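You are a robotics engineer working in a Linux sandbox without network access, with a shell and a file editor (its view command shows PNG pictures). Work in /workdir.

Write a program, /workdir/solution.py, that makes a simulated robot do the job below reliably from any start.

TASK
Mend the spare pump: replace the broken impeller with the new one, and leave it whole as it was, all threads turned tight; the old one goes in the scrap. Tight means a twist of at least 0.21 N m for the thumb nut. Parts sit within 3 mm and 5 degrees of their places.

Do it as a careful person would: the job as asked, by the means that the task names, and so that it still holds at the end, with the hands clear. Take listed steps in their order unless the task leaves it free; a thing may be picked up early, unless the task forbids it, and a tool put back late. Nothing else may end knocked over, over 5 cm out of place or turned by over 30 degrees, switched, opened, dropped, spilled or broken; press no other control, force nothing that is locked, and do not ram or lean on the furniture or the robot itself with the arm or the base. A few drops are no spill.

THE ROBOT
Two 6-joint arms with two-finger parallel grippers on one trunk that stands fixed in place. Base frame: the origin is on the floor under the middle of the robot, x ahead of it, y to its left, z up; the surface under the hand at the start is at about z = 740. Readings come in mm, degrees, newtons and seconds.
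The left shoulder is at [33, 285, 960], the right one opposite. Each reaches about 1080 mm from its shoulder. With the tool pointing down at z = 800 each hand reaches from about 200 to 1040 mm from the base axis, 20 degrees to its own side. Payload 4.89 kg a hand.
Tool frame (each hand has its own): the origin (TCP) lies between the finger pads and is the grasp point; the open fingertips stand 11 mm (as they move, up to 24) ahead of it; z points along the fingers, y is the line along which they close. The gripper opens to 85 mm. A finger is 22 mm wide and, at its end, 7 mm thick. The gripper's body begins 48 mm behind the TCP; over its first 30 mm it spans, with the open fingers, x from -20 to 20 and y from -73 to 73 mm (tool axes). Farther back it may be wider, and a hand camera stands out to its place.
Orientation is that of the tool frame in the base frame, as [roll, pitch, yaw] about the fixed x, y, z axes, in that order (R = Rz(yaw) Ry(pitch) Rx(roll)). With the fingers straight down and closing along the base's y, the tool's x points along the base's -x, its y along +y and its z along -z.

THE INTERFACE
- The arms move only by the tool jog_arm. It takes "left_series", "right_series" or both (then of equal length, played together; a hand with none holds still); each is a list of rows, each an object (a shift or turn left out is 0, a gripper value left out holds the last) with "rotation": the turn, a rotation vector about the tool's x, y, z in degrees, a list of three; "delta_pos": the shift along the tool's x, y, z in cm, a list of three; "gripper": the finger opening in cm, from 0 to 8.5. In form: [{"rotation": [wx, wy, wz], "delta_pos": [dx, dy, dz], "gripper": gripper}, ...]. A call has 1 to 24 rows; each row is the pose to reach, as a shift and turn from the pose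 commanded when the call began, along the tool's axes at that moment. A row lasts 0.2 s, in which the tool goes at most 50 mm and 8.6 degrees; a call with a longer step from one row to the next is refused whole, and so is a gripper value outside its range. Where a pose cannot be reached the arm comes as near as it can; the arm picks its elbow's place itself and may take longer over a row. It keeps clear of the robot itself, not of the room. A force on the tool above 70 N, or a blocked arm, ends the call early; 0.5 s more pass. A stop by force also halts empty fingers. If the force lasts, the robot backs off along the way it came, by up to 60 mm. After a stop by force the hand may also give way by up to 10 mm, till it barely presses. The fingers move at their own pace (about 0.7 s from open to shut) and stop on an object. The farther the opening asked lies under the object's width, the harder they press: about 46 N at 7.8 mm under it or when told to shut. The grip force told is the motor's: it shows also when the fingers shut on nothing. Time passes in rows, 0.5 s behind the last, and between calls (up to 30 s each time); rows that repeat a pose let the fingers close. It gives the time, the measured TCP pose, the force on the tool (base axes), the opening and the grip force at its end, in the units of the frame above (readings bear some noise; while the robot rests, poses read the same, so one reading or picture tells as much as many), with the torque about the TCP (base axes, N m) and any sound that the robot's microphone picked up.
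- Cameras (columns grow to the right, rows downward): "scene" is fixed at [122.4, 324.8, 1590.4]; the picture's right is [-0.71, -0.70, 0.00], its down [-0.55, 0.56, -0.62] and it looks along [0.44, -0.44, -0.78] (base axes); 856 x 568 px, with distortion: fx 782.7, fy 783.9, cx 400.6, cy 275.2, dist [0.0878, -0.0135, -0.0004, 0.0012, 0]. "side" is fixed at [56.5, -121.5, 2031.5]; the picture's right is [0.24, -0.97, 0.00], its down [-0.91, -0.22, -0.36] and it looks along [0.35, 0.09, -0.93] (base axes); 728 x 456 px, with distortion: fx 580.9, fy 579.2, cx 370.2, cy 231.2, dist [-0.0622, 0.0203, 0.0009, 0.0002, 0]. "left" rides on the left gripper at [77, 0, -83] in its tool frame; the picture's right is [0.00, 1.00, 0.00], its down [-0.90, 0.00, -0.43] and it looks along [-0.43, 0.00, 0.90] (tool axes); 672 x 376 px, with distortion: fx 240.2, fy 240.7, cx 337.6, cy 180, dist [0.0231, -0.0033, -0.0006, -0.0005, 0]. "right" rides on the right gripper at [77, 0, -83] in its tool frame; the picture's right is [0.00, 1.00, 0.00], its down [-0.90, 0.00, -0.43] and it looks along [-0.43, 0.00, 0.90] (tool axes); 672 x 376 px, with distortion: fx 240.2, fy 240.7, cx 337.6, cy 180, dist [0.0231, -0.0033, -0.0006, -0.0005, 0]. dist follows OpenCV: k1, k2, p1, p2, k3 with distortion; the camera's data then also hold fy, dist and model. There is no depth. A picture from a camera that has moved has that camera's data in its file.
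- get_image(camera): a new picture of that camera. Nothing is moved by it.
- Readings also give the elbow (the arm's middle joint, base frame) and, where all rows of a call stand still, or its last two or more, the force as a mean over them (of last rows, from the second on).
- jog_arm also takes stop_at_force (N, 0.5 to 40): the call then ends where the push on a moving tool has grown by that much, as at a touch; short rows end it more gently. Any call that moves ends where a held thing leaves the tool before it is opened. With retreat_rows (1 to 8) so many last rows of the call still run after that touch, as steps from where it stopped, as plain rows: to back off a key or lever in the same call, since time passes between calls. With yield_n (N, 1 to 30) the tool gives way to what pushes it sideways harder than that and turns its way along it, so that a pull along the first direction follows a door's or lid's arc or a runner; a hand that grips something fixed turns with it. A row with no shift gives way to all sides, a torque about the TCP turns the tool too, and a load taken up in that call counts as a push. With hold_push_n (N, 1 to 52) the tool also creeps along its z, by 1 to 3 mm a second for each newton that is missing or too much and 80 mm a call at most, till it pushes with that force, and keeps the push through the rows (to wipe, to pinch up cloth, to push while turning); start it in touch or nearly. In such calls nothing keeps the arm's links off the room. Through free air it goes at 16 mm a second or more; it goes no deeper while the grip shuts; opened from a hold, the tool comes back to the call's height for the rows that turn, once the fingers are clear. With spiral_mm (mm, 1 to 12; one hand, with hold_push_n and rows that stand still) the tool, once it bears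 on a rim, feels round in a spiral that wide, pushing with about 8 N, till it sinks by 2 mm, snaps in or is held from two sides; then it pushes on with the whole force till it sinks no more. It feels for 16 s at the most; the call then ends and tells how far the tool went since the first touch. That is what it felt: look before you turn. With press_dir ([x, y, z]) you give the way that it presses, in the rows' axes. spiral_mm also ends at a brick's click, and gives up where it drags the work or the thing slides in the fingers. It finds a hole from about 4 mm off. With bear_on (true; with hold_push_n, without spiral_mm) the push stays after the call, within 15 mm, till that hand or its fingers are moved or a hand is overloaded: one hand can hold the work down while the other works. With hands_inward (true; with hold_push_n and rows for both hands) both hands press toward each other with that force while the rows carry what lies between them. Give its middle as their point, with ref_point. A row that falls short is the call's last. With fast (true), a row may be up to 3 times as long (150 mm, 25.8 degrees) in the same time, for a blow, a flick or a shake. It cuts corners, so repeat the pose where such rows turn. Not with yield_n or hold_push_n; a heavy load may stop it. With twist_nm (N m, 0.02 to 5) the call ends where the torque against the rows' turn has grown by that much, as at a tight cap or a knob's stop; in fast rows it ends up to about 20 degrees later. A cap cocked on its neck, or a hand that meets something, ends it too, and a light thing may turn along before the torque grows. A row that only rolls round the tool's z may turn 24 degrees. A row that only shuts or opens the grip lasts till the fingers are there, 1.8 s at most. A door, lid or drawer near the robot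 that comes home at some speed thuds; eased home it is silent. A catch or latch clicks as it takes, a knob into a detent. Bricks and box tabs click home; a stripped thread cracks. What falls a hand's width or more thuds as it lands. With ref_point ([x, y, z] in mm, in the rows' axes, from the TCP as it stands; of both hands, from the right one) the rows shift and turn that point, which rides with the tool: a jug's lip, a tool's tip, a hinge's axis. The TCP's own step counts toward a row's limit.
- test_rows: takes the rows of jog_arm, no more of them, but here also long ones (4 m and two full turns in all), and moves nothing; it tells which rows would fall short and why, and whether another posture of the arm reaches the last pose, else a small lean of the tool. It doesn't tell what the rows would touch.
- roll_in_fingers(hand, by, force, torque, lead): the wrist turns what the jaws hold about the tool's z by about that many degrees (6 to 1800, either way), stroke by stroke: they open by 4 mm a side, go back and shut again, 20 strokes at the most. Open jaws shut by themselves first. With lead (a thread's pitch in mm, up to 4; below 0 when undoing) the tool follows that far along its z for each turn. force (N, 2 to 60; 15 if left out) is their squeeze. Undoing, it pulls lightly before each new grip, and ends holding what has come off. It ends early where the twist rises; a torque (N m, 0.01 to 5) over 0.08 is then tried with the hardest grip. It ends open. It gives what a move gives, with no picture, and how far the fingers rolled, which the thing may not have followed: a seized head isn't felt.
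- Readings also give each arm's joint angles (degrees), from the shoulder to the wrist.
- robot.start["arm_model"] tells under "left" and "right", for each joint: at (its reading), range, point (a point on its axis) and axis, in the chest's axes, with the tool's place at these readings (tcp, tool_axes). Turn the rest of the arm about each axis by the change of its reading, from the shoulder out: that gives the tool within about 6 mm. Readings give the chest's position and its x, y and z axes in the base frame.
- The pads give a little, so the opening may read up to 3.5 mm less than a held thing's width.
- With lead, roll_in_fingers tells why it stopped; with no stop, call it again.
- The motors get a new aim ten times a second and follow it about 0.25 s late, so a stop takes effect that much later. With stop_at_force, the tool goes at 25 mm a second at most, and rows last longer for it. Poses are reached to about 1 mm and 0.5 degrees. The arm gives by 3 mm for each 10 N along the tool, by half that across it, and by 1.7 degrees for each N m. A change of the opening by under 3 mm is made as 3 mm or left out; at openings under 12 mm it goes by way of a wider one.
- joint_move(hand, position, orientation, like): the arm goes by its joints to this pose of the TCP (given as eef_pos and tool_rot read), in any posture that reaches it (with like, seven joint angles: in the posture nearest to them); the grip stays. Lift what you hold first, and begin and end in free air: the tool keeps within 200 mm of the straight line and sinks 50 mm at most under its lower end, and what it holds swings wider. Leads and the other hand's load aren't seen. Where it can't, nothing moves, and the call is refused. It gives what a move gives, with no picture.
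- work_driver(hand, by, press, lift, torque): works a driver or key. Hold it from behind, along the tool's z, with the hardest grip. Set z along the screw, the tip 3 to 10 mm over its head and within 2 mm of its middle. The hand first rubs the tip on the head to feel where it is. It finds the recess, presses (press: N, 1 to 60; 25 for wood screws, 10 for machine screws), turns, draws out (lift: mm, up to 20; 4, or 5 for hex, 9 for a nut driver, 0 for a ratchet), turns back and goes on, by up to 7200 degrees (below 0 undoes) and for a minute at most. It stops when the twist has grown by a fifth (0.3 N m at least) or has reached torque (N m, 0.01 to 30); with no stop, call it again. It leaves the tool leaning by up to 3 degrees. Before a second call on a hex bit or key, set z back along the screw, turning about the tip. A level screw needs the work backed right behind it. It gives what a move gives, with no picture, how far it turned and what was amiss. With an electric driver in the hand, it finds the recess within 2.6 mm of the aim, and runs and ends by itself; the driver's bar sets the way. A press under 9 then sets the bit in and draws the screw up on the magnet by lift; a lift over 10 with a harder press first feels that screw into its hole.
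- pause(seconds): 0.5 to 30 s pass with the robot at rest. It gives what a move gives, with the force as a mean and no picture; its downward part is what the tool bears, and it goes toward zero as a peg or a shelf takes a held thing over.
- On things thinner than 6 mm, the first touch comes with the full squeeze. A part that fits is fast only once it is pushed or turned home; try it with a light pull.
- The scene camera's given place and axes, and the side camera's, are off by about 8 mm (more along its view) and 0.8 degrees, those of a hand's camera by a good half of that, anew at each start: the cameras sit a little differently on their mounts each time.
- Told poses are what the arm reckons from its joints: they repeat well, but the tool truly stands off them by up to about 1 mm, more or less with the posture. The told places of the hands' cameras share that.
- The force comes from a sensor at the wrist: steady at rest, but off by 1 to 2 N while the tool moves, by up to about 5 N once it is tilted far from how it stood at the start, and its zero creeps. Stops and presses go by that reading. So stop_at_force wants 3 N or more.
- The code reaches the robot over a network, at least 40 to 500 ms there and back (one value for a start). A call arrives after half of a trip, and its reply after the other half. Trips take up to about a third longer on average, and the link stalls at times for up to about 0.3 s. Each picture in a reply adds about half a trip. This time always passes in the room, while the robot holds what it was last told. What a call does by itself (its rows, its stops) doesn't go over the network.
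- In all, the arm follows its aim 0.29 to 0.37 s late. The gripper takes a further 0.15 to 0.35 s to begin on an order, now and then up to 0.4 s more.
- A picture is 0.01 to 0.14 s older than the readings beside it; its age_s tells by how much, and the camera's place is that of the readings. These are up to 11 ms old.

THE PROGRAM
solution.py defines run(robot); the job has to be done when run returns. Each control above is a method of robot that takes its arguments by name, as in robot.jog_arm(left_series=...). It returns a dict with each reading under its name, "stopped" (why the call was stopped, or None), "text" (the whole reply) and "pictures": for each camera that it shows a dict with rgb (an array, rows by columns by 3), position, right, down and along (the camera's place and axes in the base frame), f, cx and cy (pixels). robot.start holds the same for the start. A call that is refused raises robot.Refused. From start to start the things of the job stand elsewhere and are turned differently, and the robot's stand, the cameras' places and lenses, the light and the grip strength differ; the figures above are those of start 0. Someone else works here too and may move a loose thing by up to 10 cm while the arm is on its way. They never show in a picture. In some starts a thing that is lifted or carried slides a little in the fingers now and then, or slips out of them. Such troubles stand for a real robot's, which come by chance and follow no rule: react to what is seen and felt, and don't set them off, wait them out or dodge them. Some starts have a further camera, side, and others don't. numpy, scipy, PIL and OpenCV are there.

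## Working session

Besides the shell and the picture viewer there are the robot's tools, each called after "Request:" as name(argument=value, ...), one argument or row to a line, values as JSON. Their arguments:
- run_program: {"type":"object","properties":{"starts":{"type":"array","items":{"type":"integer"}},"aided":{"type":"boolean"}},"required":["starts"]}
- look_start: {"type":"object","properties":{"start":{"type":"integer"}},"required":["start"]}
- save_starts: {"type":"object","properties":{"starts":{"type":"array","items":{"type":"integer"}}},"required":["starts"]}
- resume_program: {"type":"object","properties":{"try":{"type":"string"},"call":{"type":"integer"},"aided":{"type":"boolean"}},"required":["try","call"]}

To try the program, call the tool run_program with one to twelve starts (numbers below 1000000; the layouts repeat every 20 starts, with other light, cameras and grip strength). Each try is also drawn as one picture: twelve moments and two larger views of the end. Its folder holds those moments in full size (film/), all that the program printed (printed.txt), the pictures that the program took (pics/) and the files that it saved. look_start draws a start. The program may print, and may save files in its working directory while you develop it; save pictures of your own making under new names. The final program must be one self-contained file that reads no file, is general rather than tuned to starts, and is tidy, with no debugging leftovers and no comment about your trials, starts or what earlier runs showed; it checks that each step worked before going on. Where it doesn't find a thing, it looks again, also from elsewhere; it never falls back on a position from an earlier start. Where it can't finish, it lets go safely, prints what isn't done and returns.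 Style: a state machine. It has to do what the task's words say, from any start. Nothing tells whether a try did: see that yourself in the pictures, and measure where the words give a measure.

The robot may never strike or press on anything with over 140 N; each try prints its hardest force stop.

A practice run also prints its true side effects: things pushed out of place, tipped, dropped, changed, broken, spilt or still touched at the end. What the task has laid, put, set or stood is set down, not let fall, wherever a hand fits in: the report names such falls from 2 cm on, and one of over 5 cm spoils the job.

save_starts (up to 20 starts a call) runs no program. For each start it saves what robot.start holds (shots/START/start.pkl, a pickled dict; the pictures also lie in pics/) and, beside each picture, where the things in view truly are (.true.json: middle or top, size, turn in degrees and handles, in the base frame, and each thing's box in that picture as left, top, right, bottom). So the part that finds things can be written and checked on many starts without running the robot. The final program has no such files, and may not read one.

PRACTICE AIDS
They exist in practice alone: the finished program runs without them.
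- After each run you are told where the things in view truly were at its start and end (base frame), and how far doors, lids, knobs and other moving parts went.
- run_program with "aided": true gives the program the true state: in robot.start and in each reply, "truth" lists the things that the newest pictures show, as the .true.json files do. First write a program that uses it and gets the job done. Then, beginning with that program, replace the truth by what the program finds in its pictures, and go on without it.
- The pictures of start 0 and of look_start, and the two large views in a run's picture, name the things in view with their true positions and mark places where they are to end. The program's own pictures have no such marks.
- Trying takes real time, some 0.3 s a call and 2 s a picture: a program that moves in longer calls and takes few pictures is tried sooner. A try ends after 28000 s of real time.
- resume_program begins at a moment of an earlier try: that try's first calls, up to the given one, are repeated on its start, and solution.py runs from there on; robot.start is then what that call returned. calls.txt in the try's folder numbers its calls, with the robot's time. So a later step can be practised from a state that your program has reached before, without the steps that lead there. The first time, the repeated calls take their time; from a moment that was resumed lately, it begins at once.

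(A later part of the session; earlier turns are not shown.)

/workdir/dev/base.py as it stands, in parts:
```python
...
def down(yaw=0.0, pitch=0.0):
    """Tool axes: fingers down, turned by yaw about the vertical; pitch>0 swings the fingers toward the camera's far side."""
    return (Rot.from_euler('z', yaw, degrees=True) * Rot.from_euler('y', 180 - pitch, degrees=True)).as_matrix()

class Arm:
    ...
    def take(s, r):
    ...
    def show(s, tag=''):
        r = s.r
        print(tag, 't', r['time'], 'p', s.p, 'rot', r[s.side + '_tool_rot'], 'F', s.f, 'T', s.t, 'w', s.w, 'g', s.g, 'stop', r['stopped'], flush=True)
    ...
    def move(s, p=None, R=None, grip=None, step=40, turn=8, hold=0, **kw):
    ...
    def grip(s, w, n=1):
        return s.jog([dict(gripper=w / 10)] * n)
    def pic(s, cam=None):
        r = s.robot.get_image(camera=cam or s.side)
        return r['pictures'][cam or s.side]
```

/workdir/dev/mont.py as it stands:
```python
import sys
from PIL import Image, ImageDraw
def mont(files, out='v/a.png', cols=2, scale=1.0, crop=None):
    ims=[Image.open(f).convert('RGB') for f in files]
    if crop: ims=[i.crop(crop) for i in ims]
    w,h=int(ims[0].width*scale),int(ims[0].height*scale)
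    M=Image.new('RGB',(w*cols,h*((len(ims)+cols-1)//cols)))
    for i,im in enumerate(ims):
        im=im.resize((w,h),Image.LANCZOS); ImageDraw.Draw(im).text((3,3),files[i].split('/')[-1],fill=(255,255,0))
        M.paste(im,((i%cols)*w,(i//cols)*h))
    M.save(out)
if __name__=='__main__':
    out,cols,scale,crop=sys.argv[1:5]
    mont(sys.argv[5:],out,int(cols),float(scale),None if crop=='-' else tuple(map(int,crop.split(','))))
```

View /workdir/v/a.png

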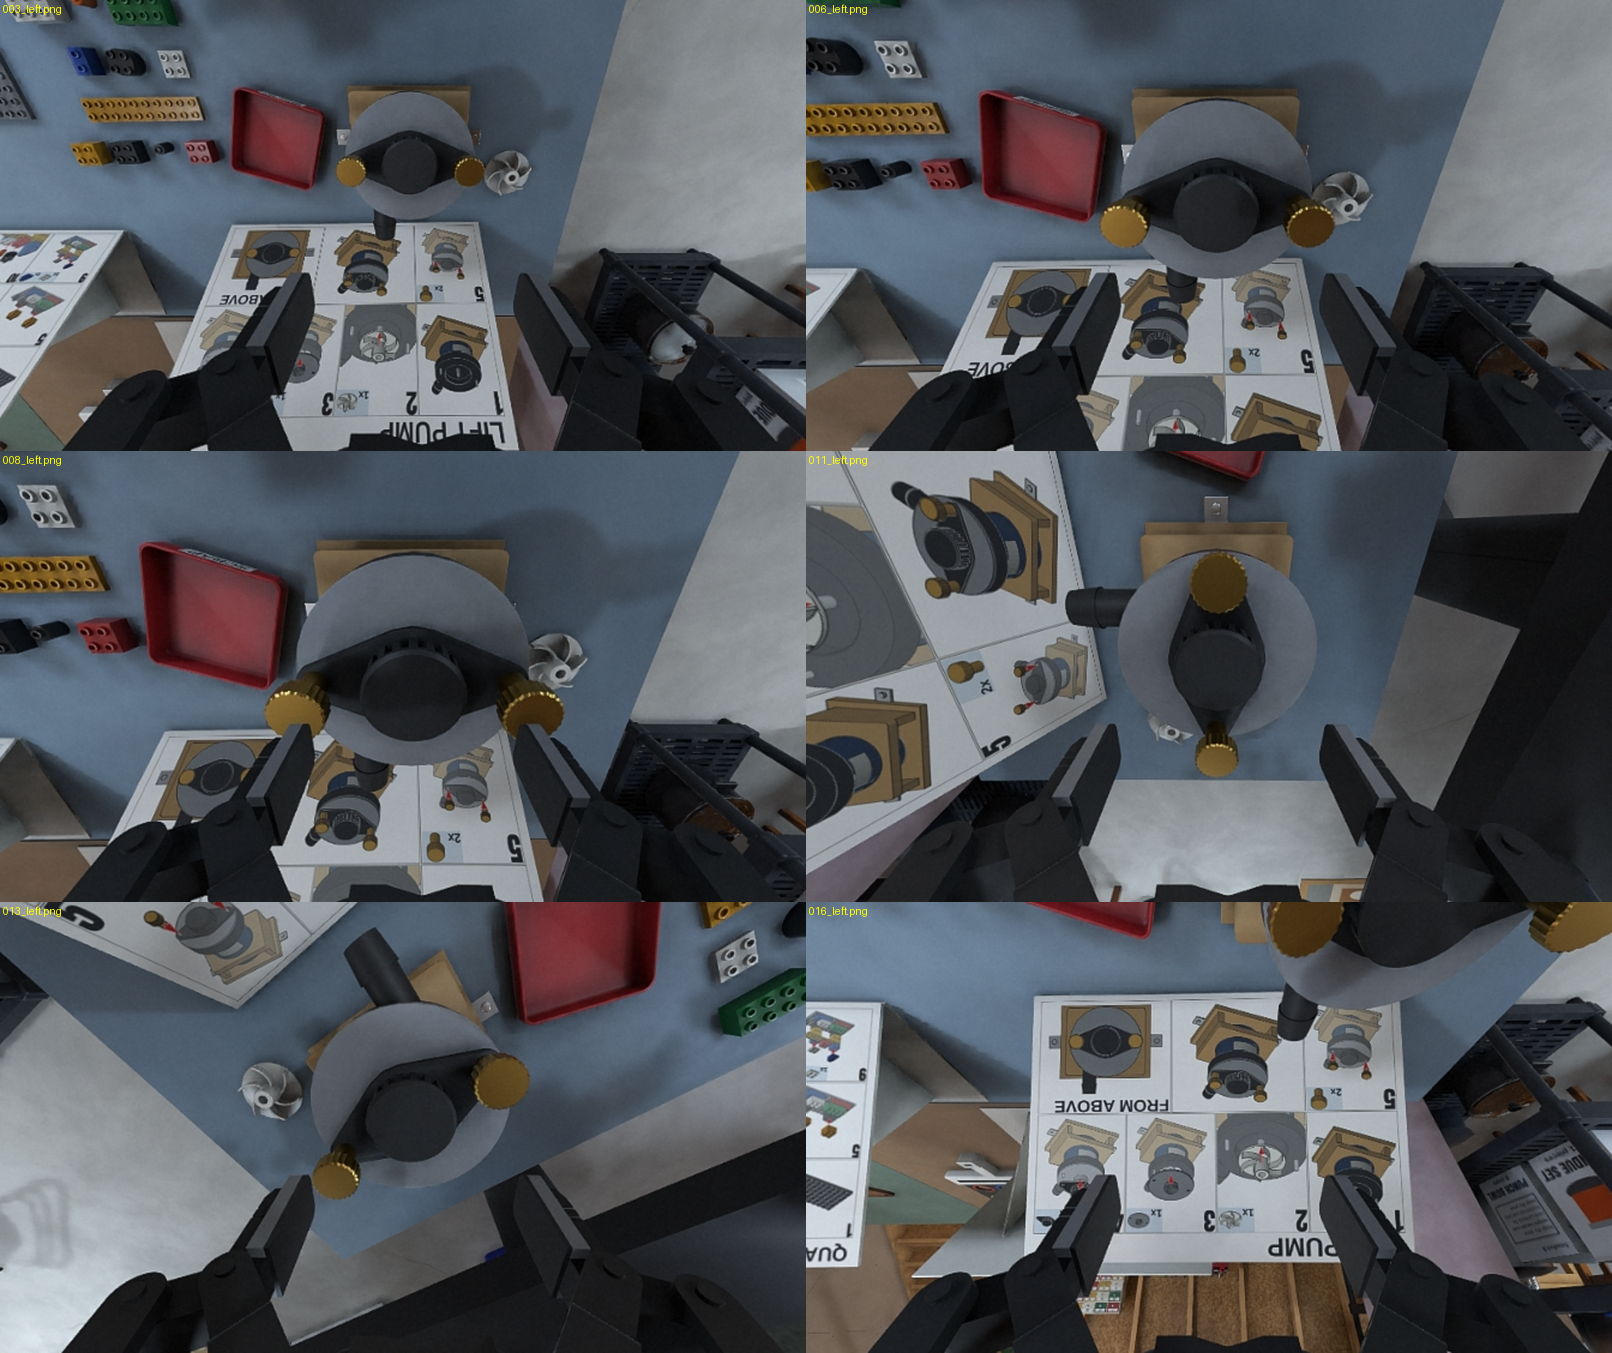

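View /workdir/v/b.png

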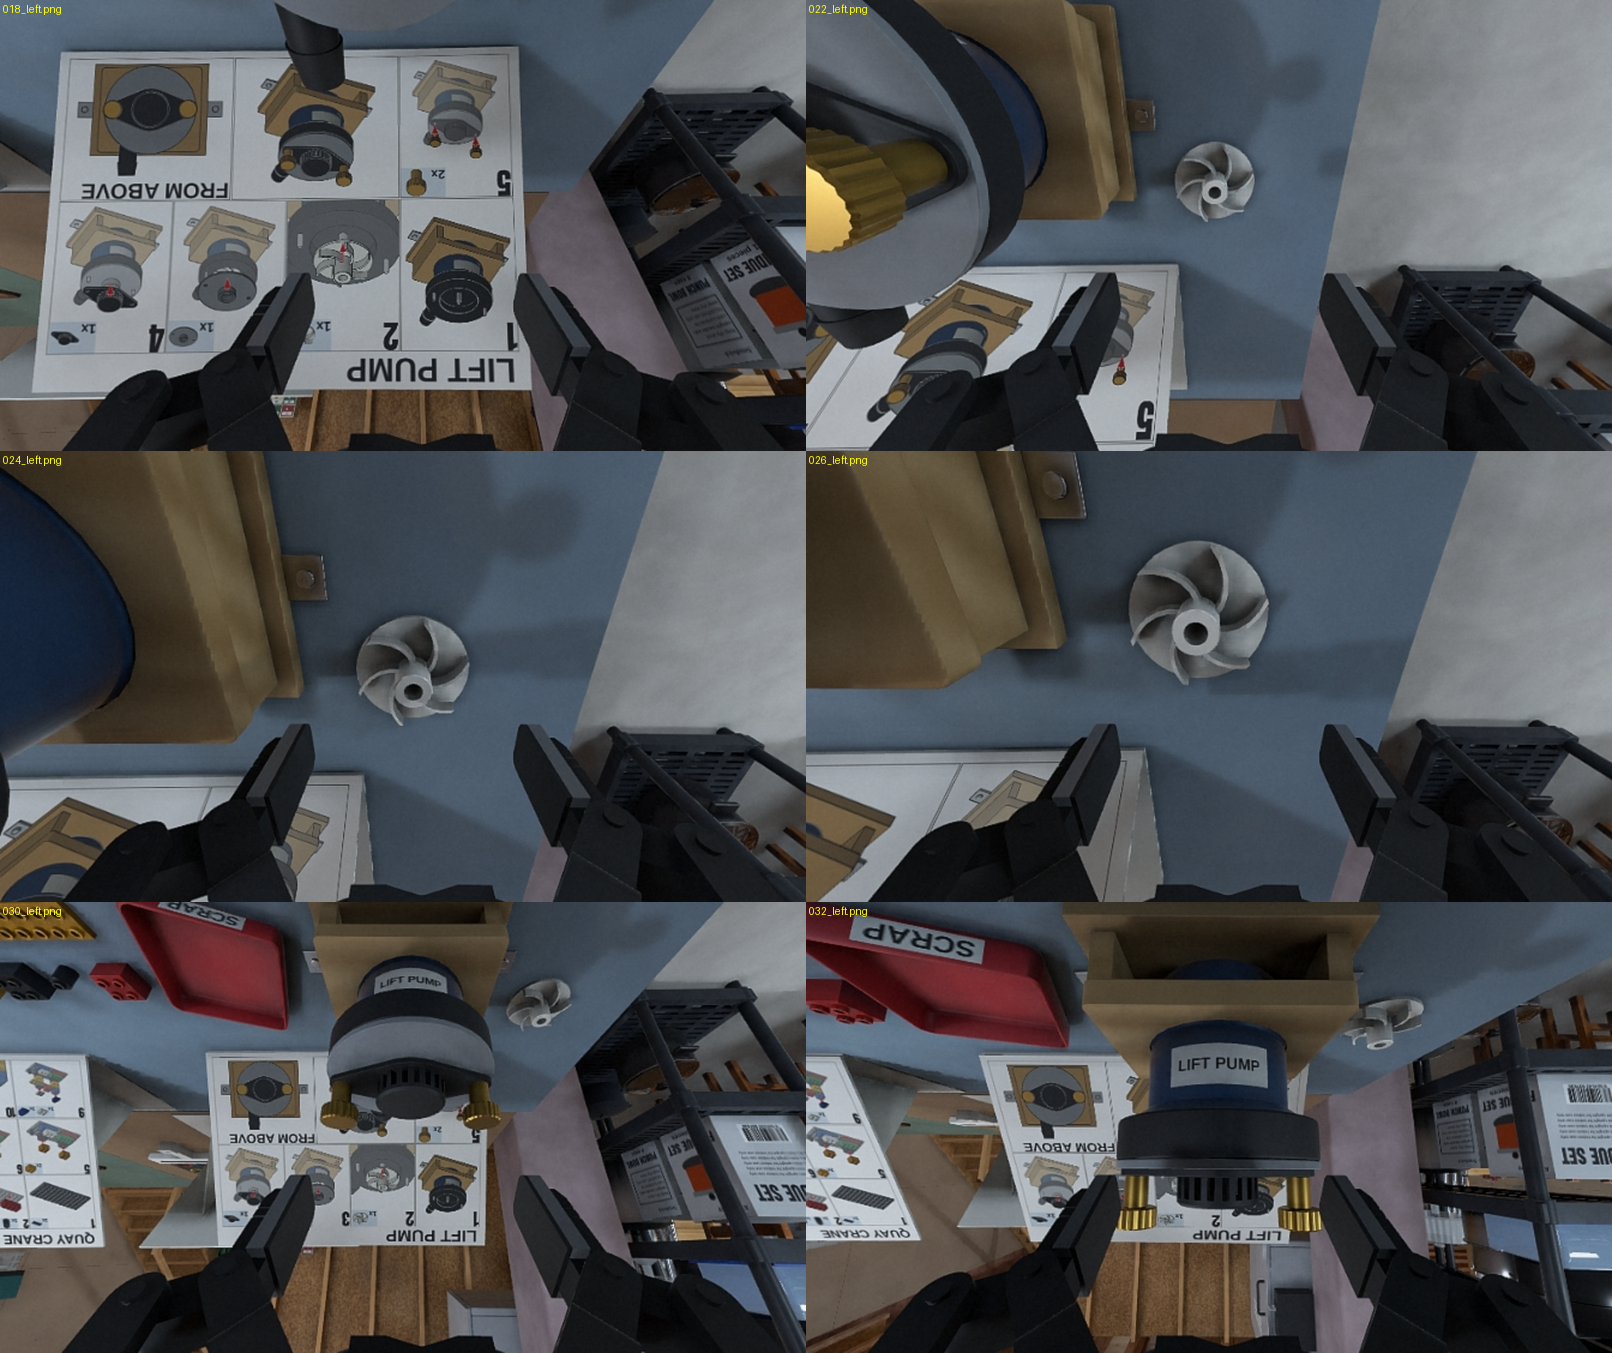

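```bash
cd /workdir; cat > dev/e2.py <<'EOF'
def truth(r, names=('nut','impeller','cover','strainer')):
    for t in r['truth']:
        if any(n in t['name'] for n in names): print('   ', {k: v for k, v in t.items() if k != 'box'})
def run(robot):
    L = Arm(robot, 'left'); Rr = Arm(robot, 'right')
    T = {t['name']: t for t in robot.start['truth']}
    c = np.array(T['pump cover']['centre'])
    r = Rr.move([450, -400, 1100])
    n = c + [0, 56, 0]
    L.move([n[0], n[1], 980], down(), grip=45, hold=3); L.show()
    L.move([n[0], n[1], 934], down(), step=15, hold=3); L.show(); L.pic()
    L.grip(24); L.show('gripped'); L.pic()
    for i in range(5):
        r = L.take(robot.roll_in_fingers(hand='left', by=-360, force=30, lead=-1.0)); L.show('roll')
        print([l for l in r['text'].split('\n') if not l.startswith(('left_', 'right_', 'chest'))], [k for k in r if not k.startswith(('left_', 'right_', 'chest'))])
        r = robot.get_image(camera='left'); truth(r, ('nut',))
        if L.g > 5: break
    L.move(L.p + [0, 0, 40], step=10); L.show()
    r = robot.get_image(camera='left'); truth(r, ('nut',))
EOF
cat dev/base.py dev/e2.py > solution.py
```

```text
(no output)
```

Request:
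run_program(
  starts=[0],
  aided=true,
)

```text
start 0: the program ran to its end; ended at 202 s after 18 calls; force stops 0; side effects: none; picture: runs/003_start0/film.png
truly, at the start (base frame, mm): new impeller middle [575.0, 165.0, 754.0], turned 178.0 degrees; pump cover middle [520.0, 10.0, 890.0], turned -90.0 degrees; intake strainer middle [520.0, 10.0, 897.0], turned -90.0 degrees; thumb nut middle [520.0, 66.0, 907.0], turned -90.0 degrees; thumb nut middle [520.0, -46.0, 907.0], turned -90.0 degrees; scrap top [525.0, -182.0, 744.0], turned -107.0 degrees; scrap tray middle [525.0, -182.0, 752.0], turned -107.0 degrees; red two-by-two brick middle [541.0, -299.0, 752.0], turned 91.0 degrees; black round brick middle [536.0, -354.0, 752.0], turned 87.0 degrees; white two-by-two building plate middle [426.0, -303.0, 745.0], turned 91.0 degrees; yellow two-by-ten building plate middle [483.0, -367.0, 745.0], turned -88.0 degrees; black round brick middle [425.0, -361.0, 752.0], turned 85.0 degrees; leaflet middle [760.0, -80.0, 873.0], turned -89.0 degrees; green two-by-four brick middle [368.0, -318.0, 752.0], turned -89.0 degrees; black two-by-two brick middle [543.0, -405.0, 752.0], turned 92.0 degrees; blue two-by-two sloped brick middle [425.0, -419.0, 752.0], turned -89.0 degrees
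truly, at the end (base frame, mm): new impeller middle [575.0, 165.0, 754.0], turned 178.0 degrees; pump cover middle [520.0, 10.0, 890.0], turned -90.0 degrees; intake strainer middle [520.0, 10.0, 897.0], turned -90.0 degrees; thumb nut middle [520.0, 66.0, 912.0], turned -90.0 degrees; thumb nut middle [520.0, -46.0, 907.0], turned -90.0 degrees; scrap top [525.0, -182.0, 744.0], turned -107.0 degrees; leaflet middle [760.0, -80.0, 873.0], turned -89.0 degrees; scrap tray middle [525.0, -182.0, 752.0], turned -107.0 degrees; black round brick middle [425.0, -361.0, 752.0], turned 85.0 degrees; blue two-by-two sloped brick middle [425.0, -419.0, 752.0], turned -89.0 degrees; yellow two-by-ten building plate middle [483.0, -367.0, 745.0], turned -88.0 degrees; black two-by-two brick middle [543.0, -405.0, 752.0], turned 92.0 degrees; orange round brick middle [358.0, -385.0, 752.0], turned 96.0 degrees; white two-by-three brick middle [367.0, -443.0, 752.0], turned -87.0 degrees; black round brick middle [536.0, -354.0, 752.0], turned 87.0 degrees; yellow two-by-two brick middle [545.0, -462.0, 752.0], turned -89.0 degrees
F [ 0.4 -0.5  0.1] T [ 0.05  0.06 -0.02] w 41.6 g 0.0 stop None
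['time: 83.8', 'fingers rolled: -360.0', 'strokes: 4'] ['stopped', 'text', 'time', 'fingers rolled', 'strokes', 'truth', 'pictures']
    {'name': 'thumb nut', 'centre': [520.0, 66.0, 909.0], 'size': [28.0, 28.0, 34.0], 'yaw': -90.0, 'tilt': 0, 'foot_top_z': [892.0, 926.0]}
    {'name': 'thumb nut', 'centre': [520.0, -46.0, 907.0], 'size': [28.0, 28.0, 34.0], 'yaw': -90.0, 'tilt': 0, 'foot_top_z': [890.0, 924.0]}
roll t 121.9 p [520.   66.6 937.6] rot [-178.8, 0.0, 179.7] F [ 0.1 -0.4  0.7] T [0.05 0.   0.  ] w 41.6 g 0.2 stop None
['time: 121.9', 'fingers rolled: -360.0', 'strokes: 4'] ['stopped', 'text', 'time', 'fingers rolled', 'strokes', 'truth', 'pictures']
    {'name': 'thumb nut', 'centre': [520.0, 66.0, 910.0], 'size': [28.0, 28.0, 34.0], 'yaw': -91.0, 'tilt': 0, 'foot_top_z': [893.0, 927.0]}
    {'name': 'thumb nut', 'centre': [520.0, -46.0, 907.0], 'size': [28.0, 28.0, 34.0], 'yaw': -90.0, 'tilt': 0, 'foot_top_z': [890.0, 924.0]}
roll t 161.5 p [520.1  66.4 938. ] rot [-179.3, 0.1, -179.9] F [ 0.5 -0.2  0.3] T [0.03 0.06 0.  ] w 41.6 g 0.0 stop None
['time: 161.5', 'fingers rolled: -360.0', 'strokes: 4'] ['stopped', 'text', 'time', 'fingers rolled', 'strokes', 'truth', 'pictures']
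    {'name': 'thumb nut', 'centre': [520.0, 66.0, 911.0], 'size': [28.0, 28.0, 34.0], 'yaw': -91.0, 'tilt': 0, 'foot_top_z': [894.0, 928.0]}
    {'name': 'thumb nut', 'centre': [520.0, -46.0, 907.0], 'size': [28.0, 28.0, 34.0], 'yaw': -90.0, 'tilt': 0, 'foot_top_z': [890.0, 924.0]}
roll t 199.3 p [520.   66.5 938.9] rot [-178.9, 0.2, -179.9] F [0.3 0.1 0.2] T [-0.02  0.04  0.  ] w 41.6 g 0.1 stop None
['time: 199.3', 'fingers rolled: -360.0', 'strokes: 4'] ['stopped', 'text', 'time', 'fingers rolled', 'strokes', 'truth', 'pictures']
    {'name': 'thumb nut', 'centre': [520.0, 66.0, 912.0], 'size': [28.0, 28.0, 34.0], 'yaw': -90.0, 'tilt': 0, 'foot_top_z': [895.0, 929.0]}
    {'name': 'thumb nut', 'centre': [520.0, -46.0, 907.0], 'size': [28.0, 28.0, 34.0], 'yaw': -90.0, 'tilt': 0, 'foot_top_z': [890.0, 924.0]}
 t 201.3 p [520.1  66.6 979.1] rot [-178.9, 0.2, -179.9] F [ 0.1 -0.4  0. ] T [ 0.06  0.01 -0.02] w 41.6 g 0.1 stop None
    {'name': 'thumb nut', 'centre': [520.0, 66.0, 912.0], 'size': [28.0, 28.0, 34.0], 'yaw': -90.0, 'tilt': 0, 'foot_top_z': [895.0, 929.0]}
    {'name': 'thumb nut', 'centre': [520.0, -46.0, 907.0], 'size': [28.0, 28.0, 34.0], 'yaw': -90.0, 'tilt': 0, 'foot_top_z': [890.0, 924.0]}
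```

```bash
cd /workdir; d=$(ls -d runs/* | tail -1); echo $d; cat $d/printed.txt
```

```text
runs/003_start0
 t 4.4 p [519.9  66.5 980.1] rot [-180.0, 0.0, -180.0] F [ 0.3  0.3 -0.1] T [-0.05  0.04 -0.01] w 45.1 g 0.0 stop None
 t 6.6 p [520.3  66.3 934.2] rot [-180.0, 0.0, -180.0] F [-0.2  0.3  0.6] T [-0.03 -0.02  0.01] w 45.1 g 0.1 stop None
gripped t 8.4 p [520.3  66.3 934.3] rot [-180.0, 0.0, -180.0] F [0.  0.1 0.4] T [-0.02  0.    0.03] w 28.0 g 17.1 stop None
roll t 45.7 p [520.1  66.1 935.3] rot [-179.8, 0.1, 180.0] F [ 0.2 -0.2  0. ] T [0.01 0.02 0.01] w 41.6 g 0.1 stop None
['time: 45.7', 'fingers rolled: -360.0', 'strokes: 4'] ['stopped', 'text', 'time', 'fingers rolled', 'strokes', 'truth', 'pictures']
    {'name': 'thumb nut', 'centre': [520.0, 66.0, 908.0], 'size': [28.0, 28.0, 34.0], 'yaw': -90.0, 'tilt': 0, 'foot_top_z': [891.0, 925.0]}
    {'name': 'thumb nut', 'centre': [520.0, -46.0, 907.0], 'size': [28.0, 28.0, 34.0], 'yaw': -90.0, 'tilt': 0, 'foot_top_z': [890.0, 924.0]}
roll t 83.8 p [519.6  66.3 936.1] rot [-179.5, 0.0, 179.8] F [ 0.4 -0.5  0.1] T [ 0.05  0.06 -0.02] w 41.6 g 0.0 stop None
['time: 83.8', 'fingers rolled: -360.0', 'strokes: 4'] ['stopped', 'text', 'time', 'fingers rolled', 'strokes', 'truth', 'pictures']
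    {'name': 'thumb nut', 'centre': [520.0, 66.0, 909.0], 'size': [28.0, 28.0, 34.0], 'yaw': -90.0, 'tilt': 0, 'foot_top_z': [892.0, 926.0]}
    {'name': 'thumb nut', 'centre': [520.0, -46.0, 907.0], 'size': [28.0, 28.0, 34.0], 'yaw': -90.0, 'tilt': 0, 'foot_top_z': [890.0, 924.0]}
roll t 121.9 p [520.   66.6 937.6] rot [-178.8, 0.0, 179.7] F [ 0.1 -0.4  0.7] T [0.05 0.   0.  ] w 41.6 g 0.2 stop None
['time: 121.9', 'fingers rolled: -360.0', 'strokes: 4'] ['stopped', 'text', 'time', 'fingers rolled', 'strokes', 'truth', 'pictures']
    {'name': 'thumb nut', 'centre': [520.0, 66.0, 910.0], 'size': [28.0, 28.0, 34.0], 'yaw': -91.0, 'tilt': 0, 'foot_top_z': [893.0, 927.0]}
    {'name': 'thumb nut', 'centre': [520.0, -46.0, 907.0], 'size': [28.0, 28.0, 34.0], 'yaw': -90.0, 'tilt': 0, 'foot_top_z': [890.0, 924.0]}
roll t 161.5 p [520.1  66.4 938. ] rot [-179.3, 0.1, -179.9] F [ 0.5 -0.2  0.3] T [0.03 0.06 0.  ] w 41.6 g 0.0 stop None
['time: 161.5', 'fingers rolled: -360.0', 'strokes: 4'] ['stopped', 'text', 'time', 'fingers rolled', 'strokes', 'truth', 'pictures']
    {'name': 'thumb nut', 'centre': [520.0, 66.0, 911.0], 'size': [28.0, 28.0, 34.0], 'yaw': -91.0, 'tilt': 0, 'foot_top_z': [894.0, 928.0]}
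    {'name': 'thumb nut', 'centre': [520.0, -46.0, 907.0], 'size': [28.0, 28.0, 34.0], 'yaw': -90.0, 'tilt': 0, 'foot_top_z': [890.0, 924.0]}
roll t 199.3 p [520.   66.5 938.9] rot [-178.9, 0.2, -179.9] F [0.3 0.1 0.2] T [-0.02  0.04  0.  ] w 41.6 g 0.1 stop None
['time: 199.3', 'fingers rolled: -360.0', 'strokes: 4'] ['stopped', 'text', 'time', 'fingers rolled', 'strokes', 'truth', 'pictures']
    {'name': 'thumb nut', 'centre': [520.0, 66.0, 912.0], 'size': [28.0, 28.0, 34.0], 'yaw': -90.0, 'tilt': 0, 'foot_top_z': [895.0, 929.0]}
    {'name': 'thumb nut', 'centre': [520.0, -46.0, 907.0], 'size': [28.0, 28.0, 34.0], 'yaw': -90.0, 'tilt': 0, 'foot_top_z': [890.0, 924.0]}
 t 201.3 p [520.1  66.6 979.1] rot [-178.9, 0.2, -179.9] F [ 0.1 -0.4  0. ] T [ 0.06  0.01 -0.02] w 41.6 g 0.1 stop None
    {'name': 'thumb nut', 'centre': [520.0, 66.0, 912.0], 'size': [28.0, 28.0, 34.0], 'yaw': -90.0, 'tilt': 0, 'foot_top_z': [895.0, 929.0]}
    {'name': 'thumb nut', 'centre': [520.0, -46.0, 907.0], 'size': [28.0, 28.0, 34.0], 'yaw': -90.0, 'tilt': 0, 'foot_top_z': [890.0, 924.0]}
```

```bash
cd /workdir; cat runs/003_start0/calls.txt | tr '\n' ';'; cat > dev/e3.py <<'EOF'
def truth(r, names=('nut','impeller','cover','strainer')):
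    for t in r['truth']:
        if any(n in t['name'] for n in names): print('   ', t['name'], t['centre'], t['yaw'], t['tilt'], t['foot_top_z'], t['size'])
def extra(r): print([l for l in r['text'].split('\n') if not l.startswith(('left_', 'right_', 'chest'))])
def run(robot):
    L = Arm(robot, 'left'); Rr = Arm(robot, 'right')
    L.move([520, 66, L.p[2]], down(), hold=2)
    for i in range(3):
        r = L.take(robot.roll_in_fingers(hand='left', by=-1800, force=30, lead=-1.0)); L.show('roll')
        extra(r)
        r = robot.get_image(camera='left'); truth(r, ('nut',))
        if L.g > 5: break
    L.move(L.p + [0, 0, 40], step=10); L.show()
    r = robot.get_image(camera='left'); truth(r, ('nut',))
    r = robot.get_image(camera='scene')
EOF
cat dev/base.py dev/e3.py > solution.py
```

```text
1 1.8 s jog_arm;2 4.4 s jog_arm;3 6.6 s jog_arm;4 6.9 s get_image;5 8.4 s jog_arm;6 8.7 s get_image;7 45.7 s roll_in_fingers;8 46.0 s get_image;9 83.8 s roll_in_fingers;10 84.0 s get_image;11 121.9 s roll_in_fingers;12 122.2 s get_image;13 161.5 s roll_in_fingers;14 161.7 s get_image;15 199.3 s roll_in_fingers;16 199.6 s get_image;17 201.3 s jog_arm;18 201.6 s get_image;
```

Request:
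resume_program(
  try="003_start0",
  call=16,
  aided=true,
)

```text
start 0: the program ran to its end; ended at 256 s after 6 calls; force stops 0; side effects: lp nut0 is still touched; picture: runs/004_start0/film.png
truly, at the start (base frame, mm): new impeller middle [575.0, 165.0, 754.0], turned 178.0 degrees; pump cover middle [520.0, 10.0, 890.0], turned -90.0 degrees; intake strainer middle [520.0, 10.0, 897.0], turned -90.0 degrees; thumb nut middle [520.0, 66.0, 907.0], turned -90.0 degrees; thumb nut middle [520.0, -46.0, 907.0], turned -90.0 degrees; scrap top [525.0, -182.0, 744.0], turned -107.0 degrees; scrap tray middle [525.0, -182.0, 752.0], turned -107.0 degrees; red two-by-two brick middle [541.0, -299.0, 752.0], turned 91.0 degrees; black round brick middle [536.0, -354.0, 752.0], turned 87.0 degrees; white two-by-two building plate middle [426.0, -303.0, 745.0], turned 91.0 degrees; yellow two-by-ten building plate middle [483.0, -367.0, 745.0], turned -88.0 degrees; black round brick middle [425.0, -361.0, 752.0], turned 85.0 degrees; leaflet middle [760.0, -80.0, 873.0], turned -89.0 degrees; green two-by-four brick middle [368.0, -318.0, 752.0], turned -89.0 degrees; black two-by-two brick middle [543.0, -405.0, 752.0], turned 92.0 degrees; blue two-by-two sloped brick middle [425.0, -419.0, 752.0], turned -89.0 degrees
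truly, at the end (base frame, mm): new impeller middle [575.0, 165.0, 754.0], turned 178.0 degrees; pump cover middle [520.0, 10.0, 890.0], turned -90.0 degrees; intake strainer middle [520.0, 10.0, 897.0], turned -90.0 degrees; thumb nut middle [520.0, 67.0, 958.0], turned -141.0 degrees; thumb nut middle [520.0, -46.0, 907.0], turned -90.0 degrees; scrap top [525.0, -182.0, 744.0], turned -107.0 degrees; leaflet middle [760.0, -80.0, 873.0], turned -89.0 degrees; scrap tray middle [525.0, -182.0, 752.0], turned -107.0 degrees; black round brick middle [425.0, -361.0, 752.0], turned 85.0 degrees; blue two-by-two sloped brick middle [425.0, -419.0, 752.0], turned -89.0 degrees; yellow two-by-ten building plate middle [483.0, -367.0, 745.0], turned -88.0 degrees; black two-by-two brick middle [543.0, -405.0, 752.0], turned 92.0 degrees; orange round brick middle [358.0, -385.0, 752.0], turned 96.0 degrees; white two-by-three brick middle [367.0, -443.0, 752.0], turned -87.0 degrees; black round brick middle [536.0, -354.0, 752.0], turned 87.0 degrees; yellow two-by-two brick middle [545.0, -462.0, 752.0], turned -89.0 degrees
roll t 253.1 p [519.8  66.7 944.6] rot [-179.7, 0.0, -50.1] F [ 0.2 -0.1 -0.7] T [ 0.01  0.05 -0.03] w 28.0 g 46.1 stop it has come off its thread and is still held
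['time: 253.1', 'fingers rolled: -670.0', 'strokes: 5', 'stopped: it has come off its thread and is still held']
    thumb nut [520.0, 66.0, 917.0] -141.0 0 [900.0, 934.0] [28.0, 28.0, 34.0]
    thumb nut [520.0, -46.0, 907.0] -90.0 0 [890.0, 924.0] [28.0, 28.0, 34.0]
 t 255.1 p [519.6  66.8 985.2] rot [-179.7, 0.0, -50.1] F [ 0.  -0.7 -1.3] T [ 0.08  0.   -0.04] w 28.0 g 46.1 stop None
    thumb nut [520.0, 67.0, 958.0] -141.0 0 [941.0, 975.0] [28.0, 28.0, 34.0]
    thumb nut [520.0, -46.0, 907.0] -90.0 0 [890.0, 924.0] [28.0, 28.0, 34.0]
```

```bash
cd /workdir; d=$(ls -d runs/* | tail -1); echo $d; cat $d/printed.txt; ls $d/pics
```

```text
runs/004_start0
roll t 253.1 p [519.8  66.7 944.6] rot [-179.7, 0.0, -50.1] F [ 0.2 -0.1 -0.7] T [ 0.01  0.05 -0.03] w 28.0 g 46.1 stop it has come off its thread and is still held
['time: 253.1', 'fingers rolled: -670.0', 'strokes: 5', 'stopped: it has come off its thread and is still held']
    thumb nut [520.0, 66.0, 917.0] -141.0 0 [900.0, 934.0] [28.0, 28.0, 34.0]
    thumb nut [520.0, -46.0, 907.0] -90.0 0 [890.0, 924.0] [28.0, 28.0, 34.0]
 t 255.1 p [519.6  66.8 985.2] rot [-179.7, 0.0, -50.1] F [ 0.  -0.7 -1.3] T [ 0.08  0.   -0.04] w 28.0 g 46.1 stop None
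    thumb nut [520.0, 67.0, 958.0] -141.0 0 [941.0, 975.0] [28.0, 28.0, 34.0]
    thumb nut [520.0, -46.0, 907.0] -90.0 0 [890.0, 924.0] [28.0, 28.0, 34.0]
023_left.json
023_left.png
027_left.json
027_left.png
029_left.json
029_left.png
030_scene.json
030_scene.png
```

```bash
cd /workdir; python3 dev/mont.py v/a.png 2 2 170,100,510,376 runs/003_start0/pics/*_left.png 2>/dev/null; ls runs/003_start0/pics/*_left.png; python3 dev/mont.py v/a.png 2 2 130,100,510,376 $(ls runs/003_start0/pics/*_left.png | sed -n 2,3p) runs/004_start0/pics/027_left.png runs/004_start0/pics/029_left.png; cat runs/004_start0/calls.txt | tail -7
```

```text
runs/003_start0/pics/000_left.png
runs/003_start0/pics/005_left.png
runs/003_start0/pics/007_left.png
runs/003_start0/pics/010_left.png
runs/003_start0/pics/013_left.png
runs/003_start0/pics/016_left.png
runs/003_start0/pics/019_left.png
runs/003_start0/pics/022_left.png
runs/003_start0/pics/024_left.png
16 199.6 s get_image
17 201.2 s jog_arm
18 253.1 s roll_in_fingers
19 253.3 s get_image
20 255.1 s jog_arm
21 255.3 s get_image
22 255.7 s get_image
```

View /workdir/v/a.png

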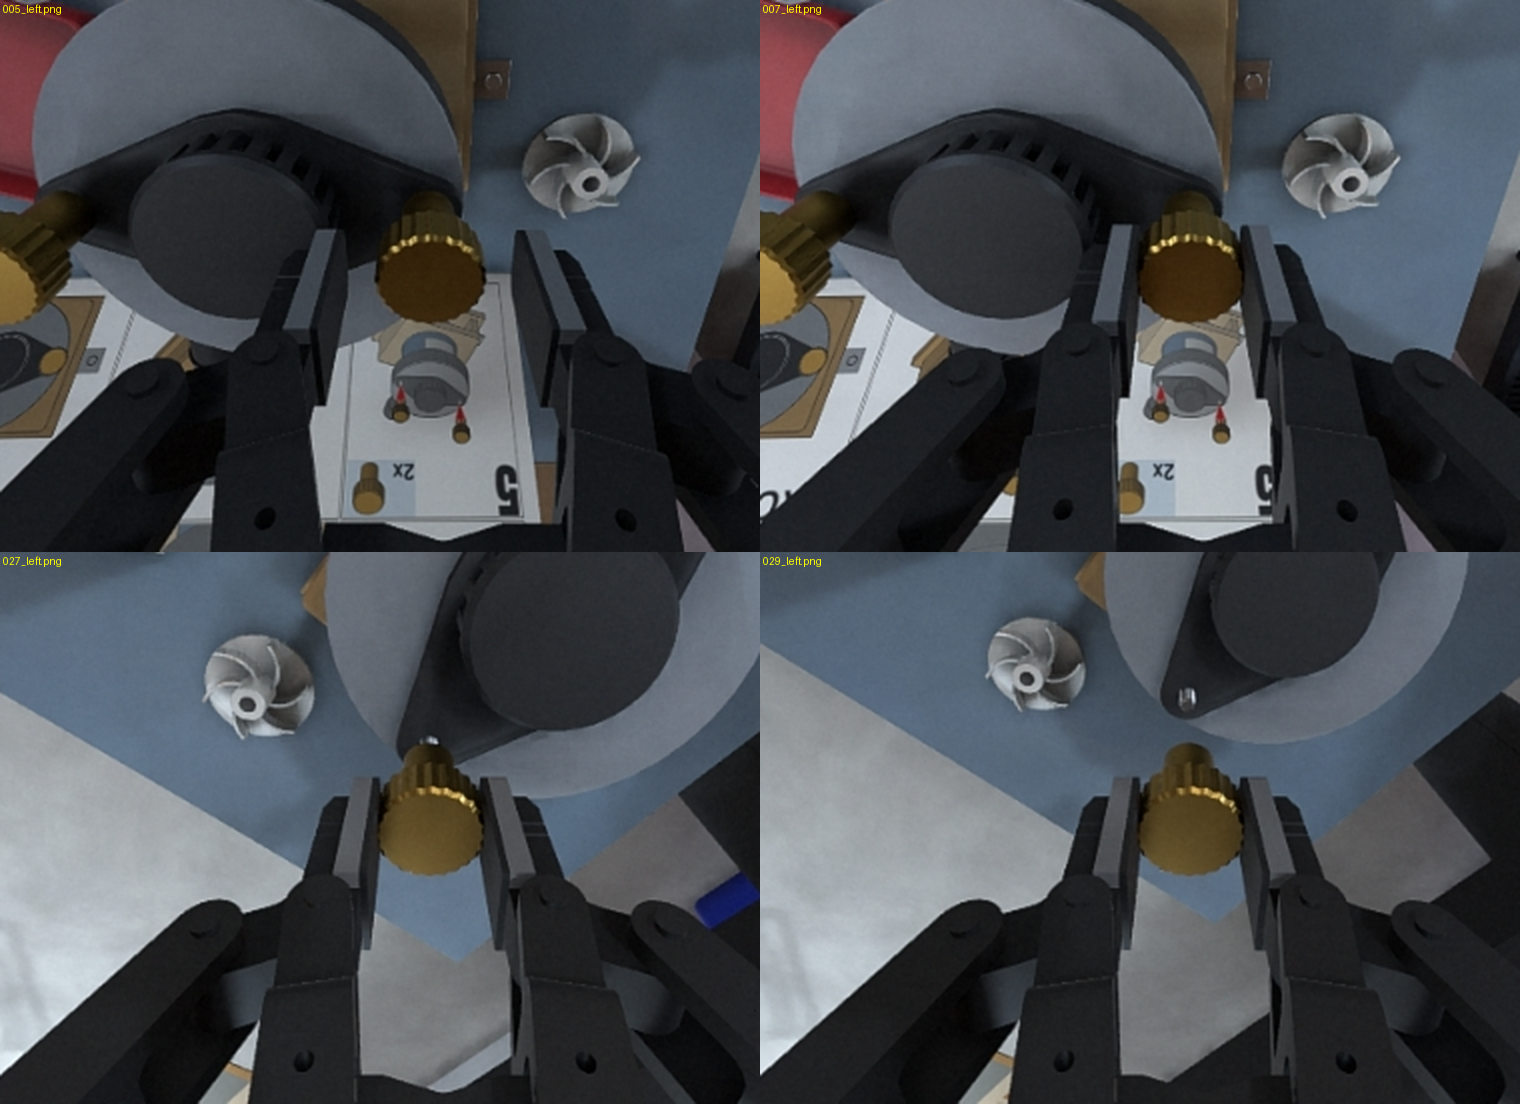

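```bash
cd /workdir; cat > dev/base.py <<'EOF'
import numpy as np, cv2
from scipy.spatial.transform import Rotation as Rot

def down(yaw=0.0, pitch=0.0):
    return (Rot.from_euler('z', yaw, degrees=True) * Rot.from_euler('y', 180 - pitch, degrees=True)).as_matrix()

class Arm:
    def __init__(s, robot, side):
        s.robot, s.side = robot, side
        s.take(robot.start)
    def take(s, r):
        s.r = r
        k = s.side
        s.p = np.array(r[k + '_eef_pos'], float)
        s.R = Rot.from_euler('xyz', r[k + '_tool_rot'], degrees=True).as_matrix()
        s.f = np.array(r[k + '_wrist_force'], float)
        s.t = np.array(r[k + '_torque'], float)
        s.w = r[k + '_grip_width']; s.g = r[k + '_finger_force']
        j = r[k + '_joint angles']
        guess = (j[6] - j[0]) * (1 if k == 'left' else -1)
        yaw = np.degrees(np.arctan2(-s.R[0, 1], s.R[1, 1]))
        s.yaw = guess + (yaw - guess + 180) % 360 - 180
        return r
    def show(s, tag=''):
        r = s.r
        print(tag, 't', r['time'], 'p', s.p, 'rot', r[s.side + '_tool_rot'][:2], 'yaw %.1f' % s.yaw, 'F', s.f, 'T', s.t, 'w', s.w, 'g', s.g, r['stopped'] or '', [l for l in r['text'].split('\n') if not l.startswith(('left', 'right', 'chest', 'time', 'stopped'))] or '', flush=True)
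    def jog(s, rows, **kw):
        return s.take(s.robot.jog_arm(**{s.side + '_series': rows}, **kw))
    def move(s, p=None, yaw=None, pitch=0, grip=None, step=40, turn=8, hold=0, **kw):
        p = s.p if p is None else np.array(p, float)
        yaw = s.yaw if yaw is None else yaw
        while True:
            d = s.R.T @ (p - s.p)
            lean0 = Rot.from_matrix(down(s.yaw).T @ s.R).as_rotvec(degrees=True)
            lean1 = Rot.from_matrix(down(0).T @ down(0, pitch)).as_rotvec(degrees=True)
            ang = np.hypot(yaw - s.yaw, np.linalg.norm(lean1 - lean0))
            n = max(1, int(np.ceil(max(np.linalg.norm(d) / step, ang / turn))))
            m = min(n, 21 if n > 21 else 24 - hold)
            rows = []
            for i in range(m):
                a = (i + 1) / n
                R = down(s.yaw + a * (yaw - s.yaw)) @ Rot.from_rotvec(lean0 + a * (lean1 - lean0), degrees=True).as_matrix()
                rows.append(dict(delta_pos=list(d * a / 10), rotation=list(Rot.from_matrix(s.R.T @ R).as_rotvec(degrees=True))))
            if m == n: rows += [dict(rows[-1]) for _ in range(hold)]
            if grip is not None:
                for r in rows: r['gripper'] = grip / 10
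            r = s.jog(rows, **kw)
            if m == n or r['stopped']: return r
    def exact(s, p, yaw, **kw):
        s.move(p, yaw, hold=2, **kw)
        for i in range(2):
            if np.linalg.norm(s.p - p) < 0.3 and abs(s.yaw - yaw) < 0.2: break
            s.move(p, yaw, hold=2)
    def grip(s, w, n=1):
        return s.jog([dict(gripper=w / 10)] * n)
    def pic(s, cam=None):
        r = s.robot.get_image(camera=cam or s.side)
        s.last = r
        return r['pictures'][cam or s.side]
def truth(r, names=('nut','impeller','cover','strainer')):
    for t in r.get('truth', []):
        if any(n in t['name'] for n in names): print('   ', t['name'], t.get('centre', t.get('top')), t.get('yaw'), t.get('tilt'), t.get('foot_top_z'), t.get('size'))
EOF
cat > dev/e4.py <<'EOF'
def setdown(L, xy, zfree, yaw, w):
    L.move([xy[0], xy[1], L.p[2]], yaw)
    L.exact([xy[0], xy[1], zfree + 6], yaw); L.show('above')
    L.move([xy[0], xy[1], zfree - 4], yaw, step=1.5, stop_at_force=3); L.show('touch')
    L.grip(w); L.show('open')
    L.move(L.p + [0, 0, 50], yaw, step=15); L.pic(); truth(L.last)
def run(robot):
    L = Arm(robot, 'left')
    c = np.array([520., 10, 0])
    L.move([520, 66, 990], 0)
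    setdown(L, [380, 60], 740 + 44.5, 0, 50)
    L.move([380, 60, 990], 0)
    L.exact([520, -46, 990], 0, grip=40)
    L.exact([520, -46, 933], -140); L.show('at nut')
    for k in range(8):
        rows = [dict(gripper=2.0)] + [dict(rotation=[0, 0, -23 * i]) for i in range(1, 12)]
        L.jog(rows + [rows[-1]]); L.show('turned')
        rows = [dict(gripper=3.8)] + [dict(rotation=[0, 0, 23 * i]) for i in range(1, 12)] + [dict(rotation=[0, 0, 253], delta_pos=[0, 0, -0.07])]
        L.jog(rows)
    L.show('back'); L.pic(); truth(L.last, ('nut',))
    L.exact([520, -46, L.p[2]], 0)
    L.take(robot.roll_in_fingers(hand='left', by=-1000, force=30, lead=-1.0)); L.show('roll')
    L.move(L.p + [0, 0, 45], step=10); L.show()
    setdown(L, [380, -30], 740 + 43.5, 0, 50)
    L.move([380, -30, 990], 0)
    L.exact([520, 10, 990], 0, grip=85); L.pic()
    L.exact([520, 10, 950], 0); L.pic()
    L.exact([520, 10, 950], 90); L.pic()
    L.exact([520, 10, 950], 0)
    L.exact([520, 10, 914], 0, step=10); L.show('at strainer')
    L.grip(0); L.show('gripped'); L.pic()
    L.move(L.p + [0, 0, 20], step=3); L.show('lift'); L.pic()
    L.move(L.p + [0, 0, 50], step=10); L.show('lift'); L.pic(); truth(L.last)
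EOF
cat dev/base.py dev/e4.py > solution.py
```

```text
(no output)
```

Request:
resume_program(
  try="004_start0",
  call=22,
  aided=true,
)

```text
start 0: the program ran to its end; ended at 487 s after 69 calls; force stops 0; side effects: none; picture: runs/005_start0/film.png
truly, at the start (base frame, mm): new impeller middle [575.0, 165.0, 754.0], turned 178.0 degrees; pump cover middle [520.0, 10.0, 890.0], turned -90.0 degrees; intake strainer middle [520.0, 10.0, 897.0], turned -90.0 degrees; thumb nut middle [520.0, 66.0, 907.0], turned -90.0 degrees; thumb nut middle [520.0, -46.0, 907.0], turned -90.0 degrees; scrap top [525.0, -182.0, 744.0], turned -107.0 degrees; scrap tray middle [525.0, -182.0, 752.0], turned -107.0 degrees; red two-by-two brick middle [541.0, -299.0, 752.0], turned 91.0 degrees; black round brick middle [536.0, -354.0, 752.0], turned 87.0 degrees; white two-by-two building plate middle [426.0, -303.0, 745.0], turned 91.0 degrees; yellow two-by-ten building plate middle [483.0, -367.0, 745.0], turned -88.0 degrees; black round brick middle [425.0, -361.0, 752.0], turned 85.0 degrees; leaflet middle [760.0, -80.0, 873.0], turned -89.0 degrees; green two-by-four brick middle [368.0, -318.0, 752.0], turned -89.0 degrees; black two-by-two brick middle [543.0, -405.0, 752.0], turned 92.0 degrees; blue two-by-two sloped brick middle [425.0, -419.0, 752.0], turned -89.0 degrees
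truly, at the end (base frame, mm): new impeller middle [575.0, 165.0, 754.0], turned 178.0 degrees; pump cover middle [520.0, 10.0, 891.0], turned -90.0 degrees; intake strainer middle [521.0, 10.0, 897.0], turned -90.0 degrees; thumb nut middle [380.0, 61.0, 757.0], turned 89.0 degrees; thumb nut middle [348.0, -127.0, 752.0], turned 73.0 degrees; scrap top [525.0, -182.0, 744.0], turned -107.0 degrees; leaflet middle [760.0, -80.0, 873.0], turned -89.0 degrees; scrap tray middle [525.0, -182.0, 752.0], turned -107.0 degrees; black round brick middle [425.0, -361.0, 752.0], turned 85.0 degrees; blue two-by-two sloped brick middle [425.0, -419.0, 752.0], turned -89.0 degrees; yellow two-by-ten building plate middle [483.0, -367.0, 745.0], turned -88.0 degrees; black two-by-two brick middle [543.0, -405.0, 752.0], turned 92.0 degrees; orange round brick middle [358.0, -385.0, 752.0], turned 96.0 degrees; white two-by-three brick middle [367.0, -443.0, 752.0], turned -87.0 degrees; black round brick middle [536.0, -354.0, 752.0], turned 87.0 degrees; yellow two-by-two brick middle [545.0, -462.0, 752.0], turned -89.0 degrees
5.1 938.3] rot [-179.9, 0.2] yaw 113.2 F [0.3 3.8 3.7] T [ 0.21  0.14 -0.04] w 27.6 g 36.1  
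turned t 347.6 p [519.8 -45.2 939.3] rot [-179.9, 0.2] yaw 113.0 F [-0.7  4.8  3.4] T [-0.01  0.02 -0.03] w 27.6 g 36.7  
back t 351.9 p [519.9 -46.9 939.2] rot [179.9, 0.1] yaw -140.2 F [-0.1 -0.3  0.2] T [ 0.03 -0.01 -0.01] w 38.5 g 0.1  
    thumb nut [380.0, 61.0, 757.0] 89.0 0 [740.0, 774.0] [28.0, 28.0, 34.0]
    thumb nut [520.0, -46.0, 913.0] 134.0 0 [896.0, 930.0] [28.0, 28.0, 34.0]
roll t 430.9 p [520.4 -46.3 941.5] rot [-180.0, -0.2] yaw 119.7 F [ 0.  -0.2  0.6] T [0.02 0.02 0.  ] w 41.3 g 0.0  ['fingers rolled: -840.0', 'strokes: 6']
 t 432.8 p [520.5 -46.6 986.3] rot [-180.0, -0.2] yaw 119.7 F [-0.3  0.3  0.1] T [-0.06 -0.05 -0.01] w 41.3 g 0.0  
above t 442.0 p [379.6 -29.5 790.2] rot [-179.4, 0.0] yaw 0.1 F [ 0.1 -0.8  0.1] T [ 0.11  0.01 -0.02] w 41.3 g 0.2  
touch t 444.4 p [380.3 -30.3 779.6] rot [179.9, 0.0] yaw 0.1 F [0.2 0.3 0.9] T [-0.05  0.04  0.  ] w 41.3 g 0.0  
open t 445.9 p [380.3 -30.2 779.6] rot [179.9, 0.0] yaw 0.1 F [0.4 0.1 0.7] T [-0.02  0.07 -0.01] w 50.0 g 0.1  
    new impeller [575.0, 165.0, 754.0] 178.0 0 [740.0, 769.0] [70.0, 70.0, 29.0]
    pump cover [520.0, 10.0, 891.0] -90.0 0 [880.0, 901.0] [136.0, 136.0, 21.0]
    intake strainer [520.0, 10.0, 897.0] -90.0 0 [885.0, 909.0] [134.0, 66.0, 24.0]
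    thumb nut [380.0, 61.0, 757.0] 89.0 0 [740.0, 774.0] [28.0, 28.0, 34.0]
    thumb nut [520.0, -46.0, 913.0] -105.0 0 [896.0, 930.0] [28.0, 28.0, 34.0]
at strainer t 475.2 p [520.8   8.6 919.6] rot [-179.2, 0.2] yaw 0.1 F [-2.  10.  43.5] T [-1.72  0.01 -0.12] w 80.5 g 0.1  
gripped t 481.0 p [519.8  10.6 909.6] rot [178.3, 0.0] yaw 0.2 F [ 0.  10.3 23.7] T [-0.5   0.02 -0.01] w 67.5 g 25.9  
lift t 484.2 p [520.2  21.7 928.1] rot [179.1, -0.7] yaw 0.5 F [-2.2 44.1 23. ] T [-0.45  0.14  0.07] w 33.2 g 37.5  
lift t 486.8 p [517.9   7.4 969.6] rot [-180.0, -0.1] yaw 0.2 F [ 0.1 -0.9  0.8] T [0.12 0.03 0.  ] w 0.0 g 34.4 stopped in row 6 (left hand): the held thing left the tool; the commanded pose is now the measured one ['heard: thud']
    new impeller [575.0, 165.0, 754.0] 178.0 0 [740.0, 769.0] [70.0, 70.0, 29.0]
    pump cover [520.0, 10.0, 891.0] -90.0 0 [880.0, 901.0] [136.0, 136.0, 21.0]
    intake strainer [521.0, 10.0, 897.0] -90.0 0 [885.0, 909.0] [134.0, 66.0, 24.0]
    thumb nut [380.0, 61.0, 757.0] 89.0 0 [740.0, 774.0] [28.0, 28.0, 34.0]
    thumb nut [348.0, -127.0, 752.0] 70.0 74 [731.0, 774.0] [28.0, 28.0, 34.0]
```

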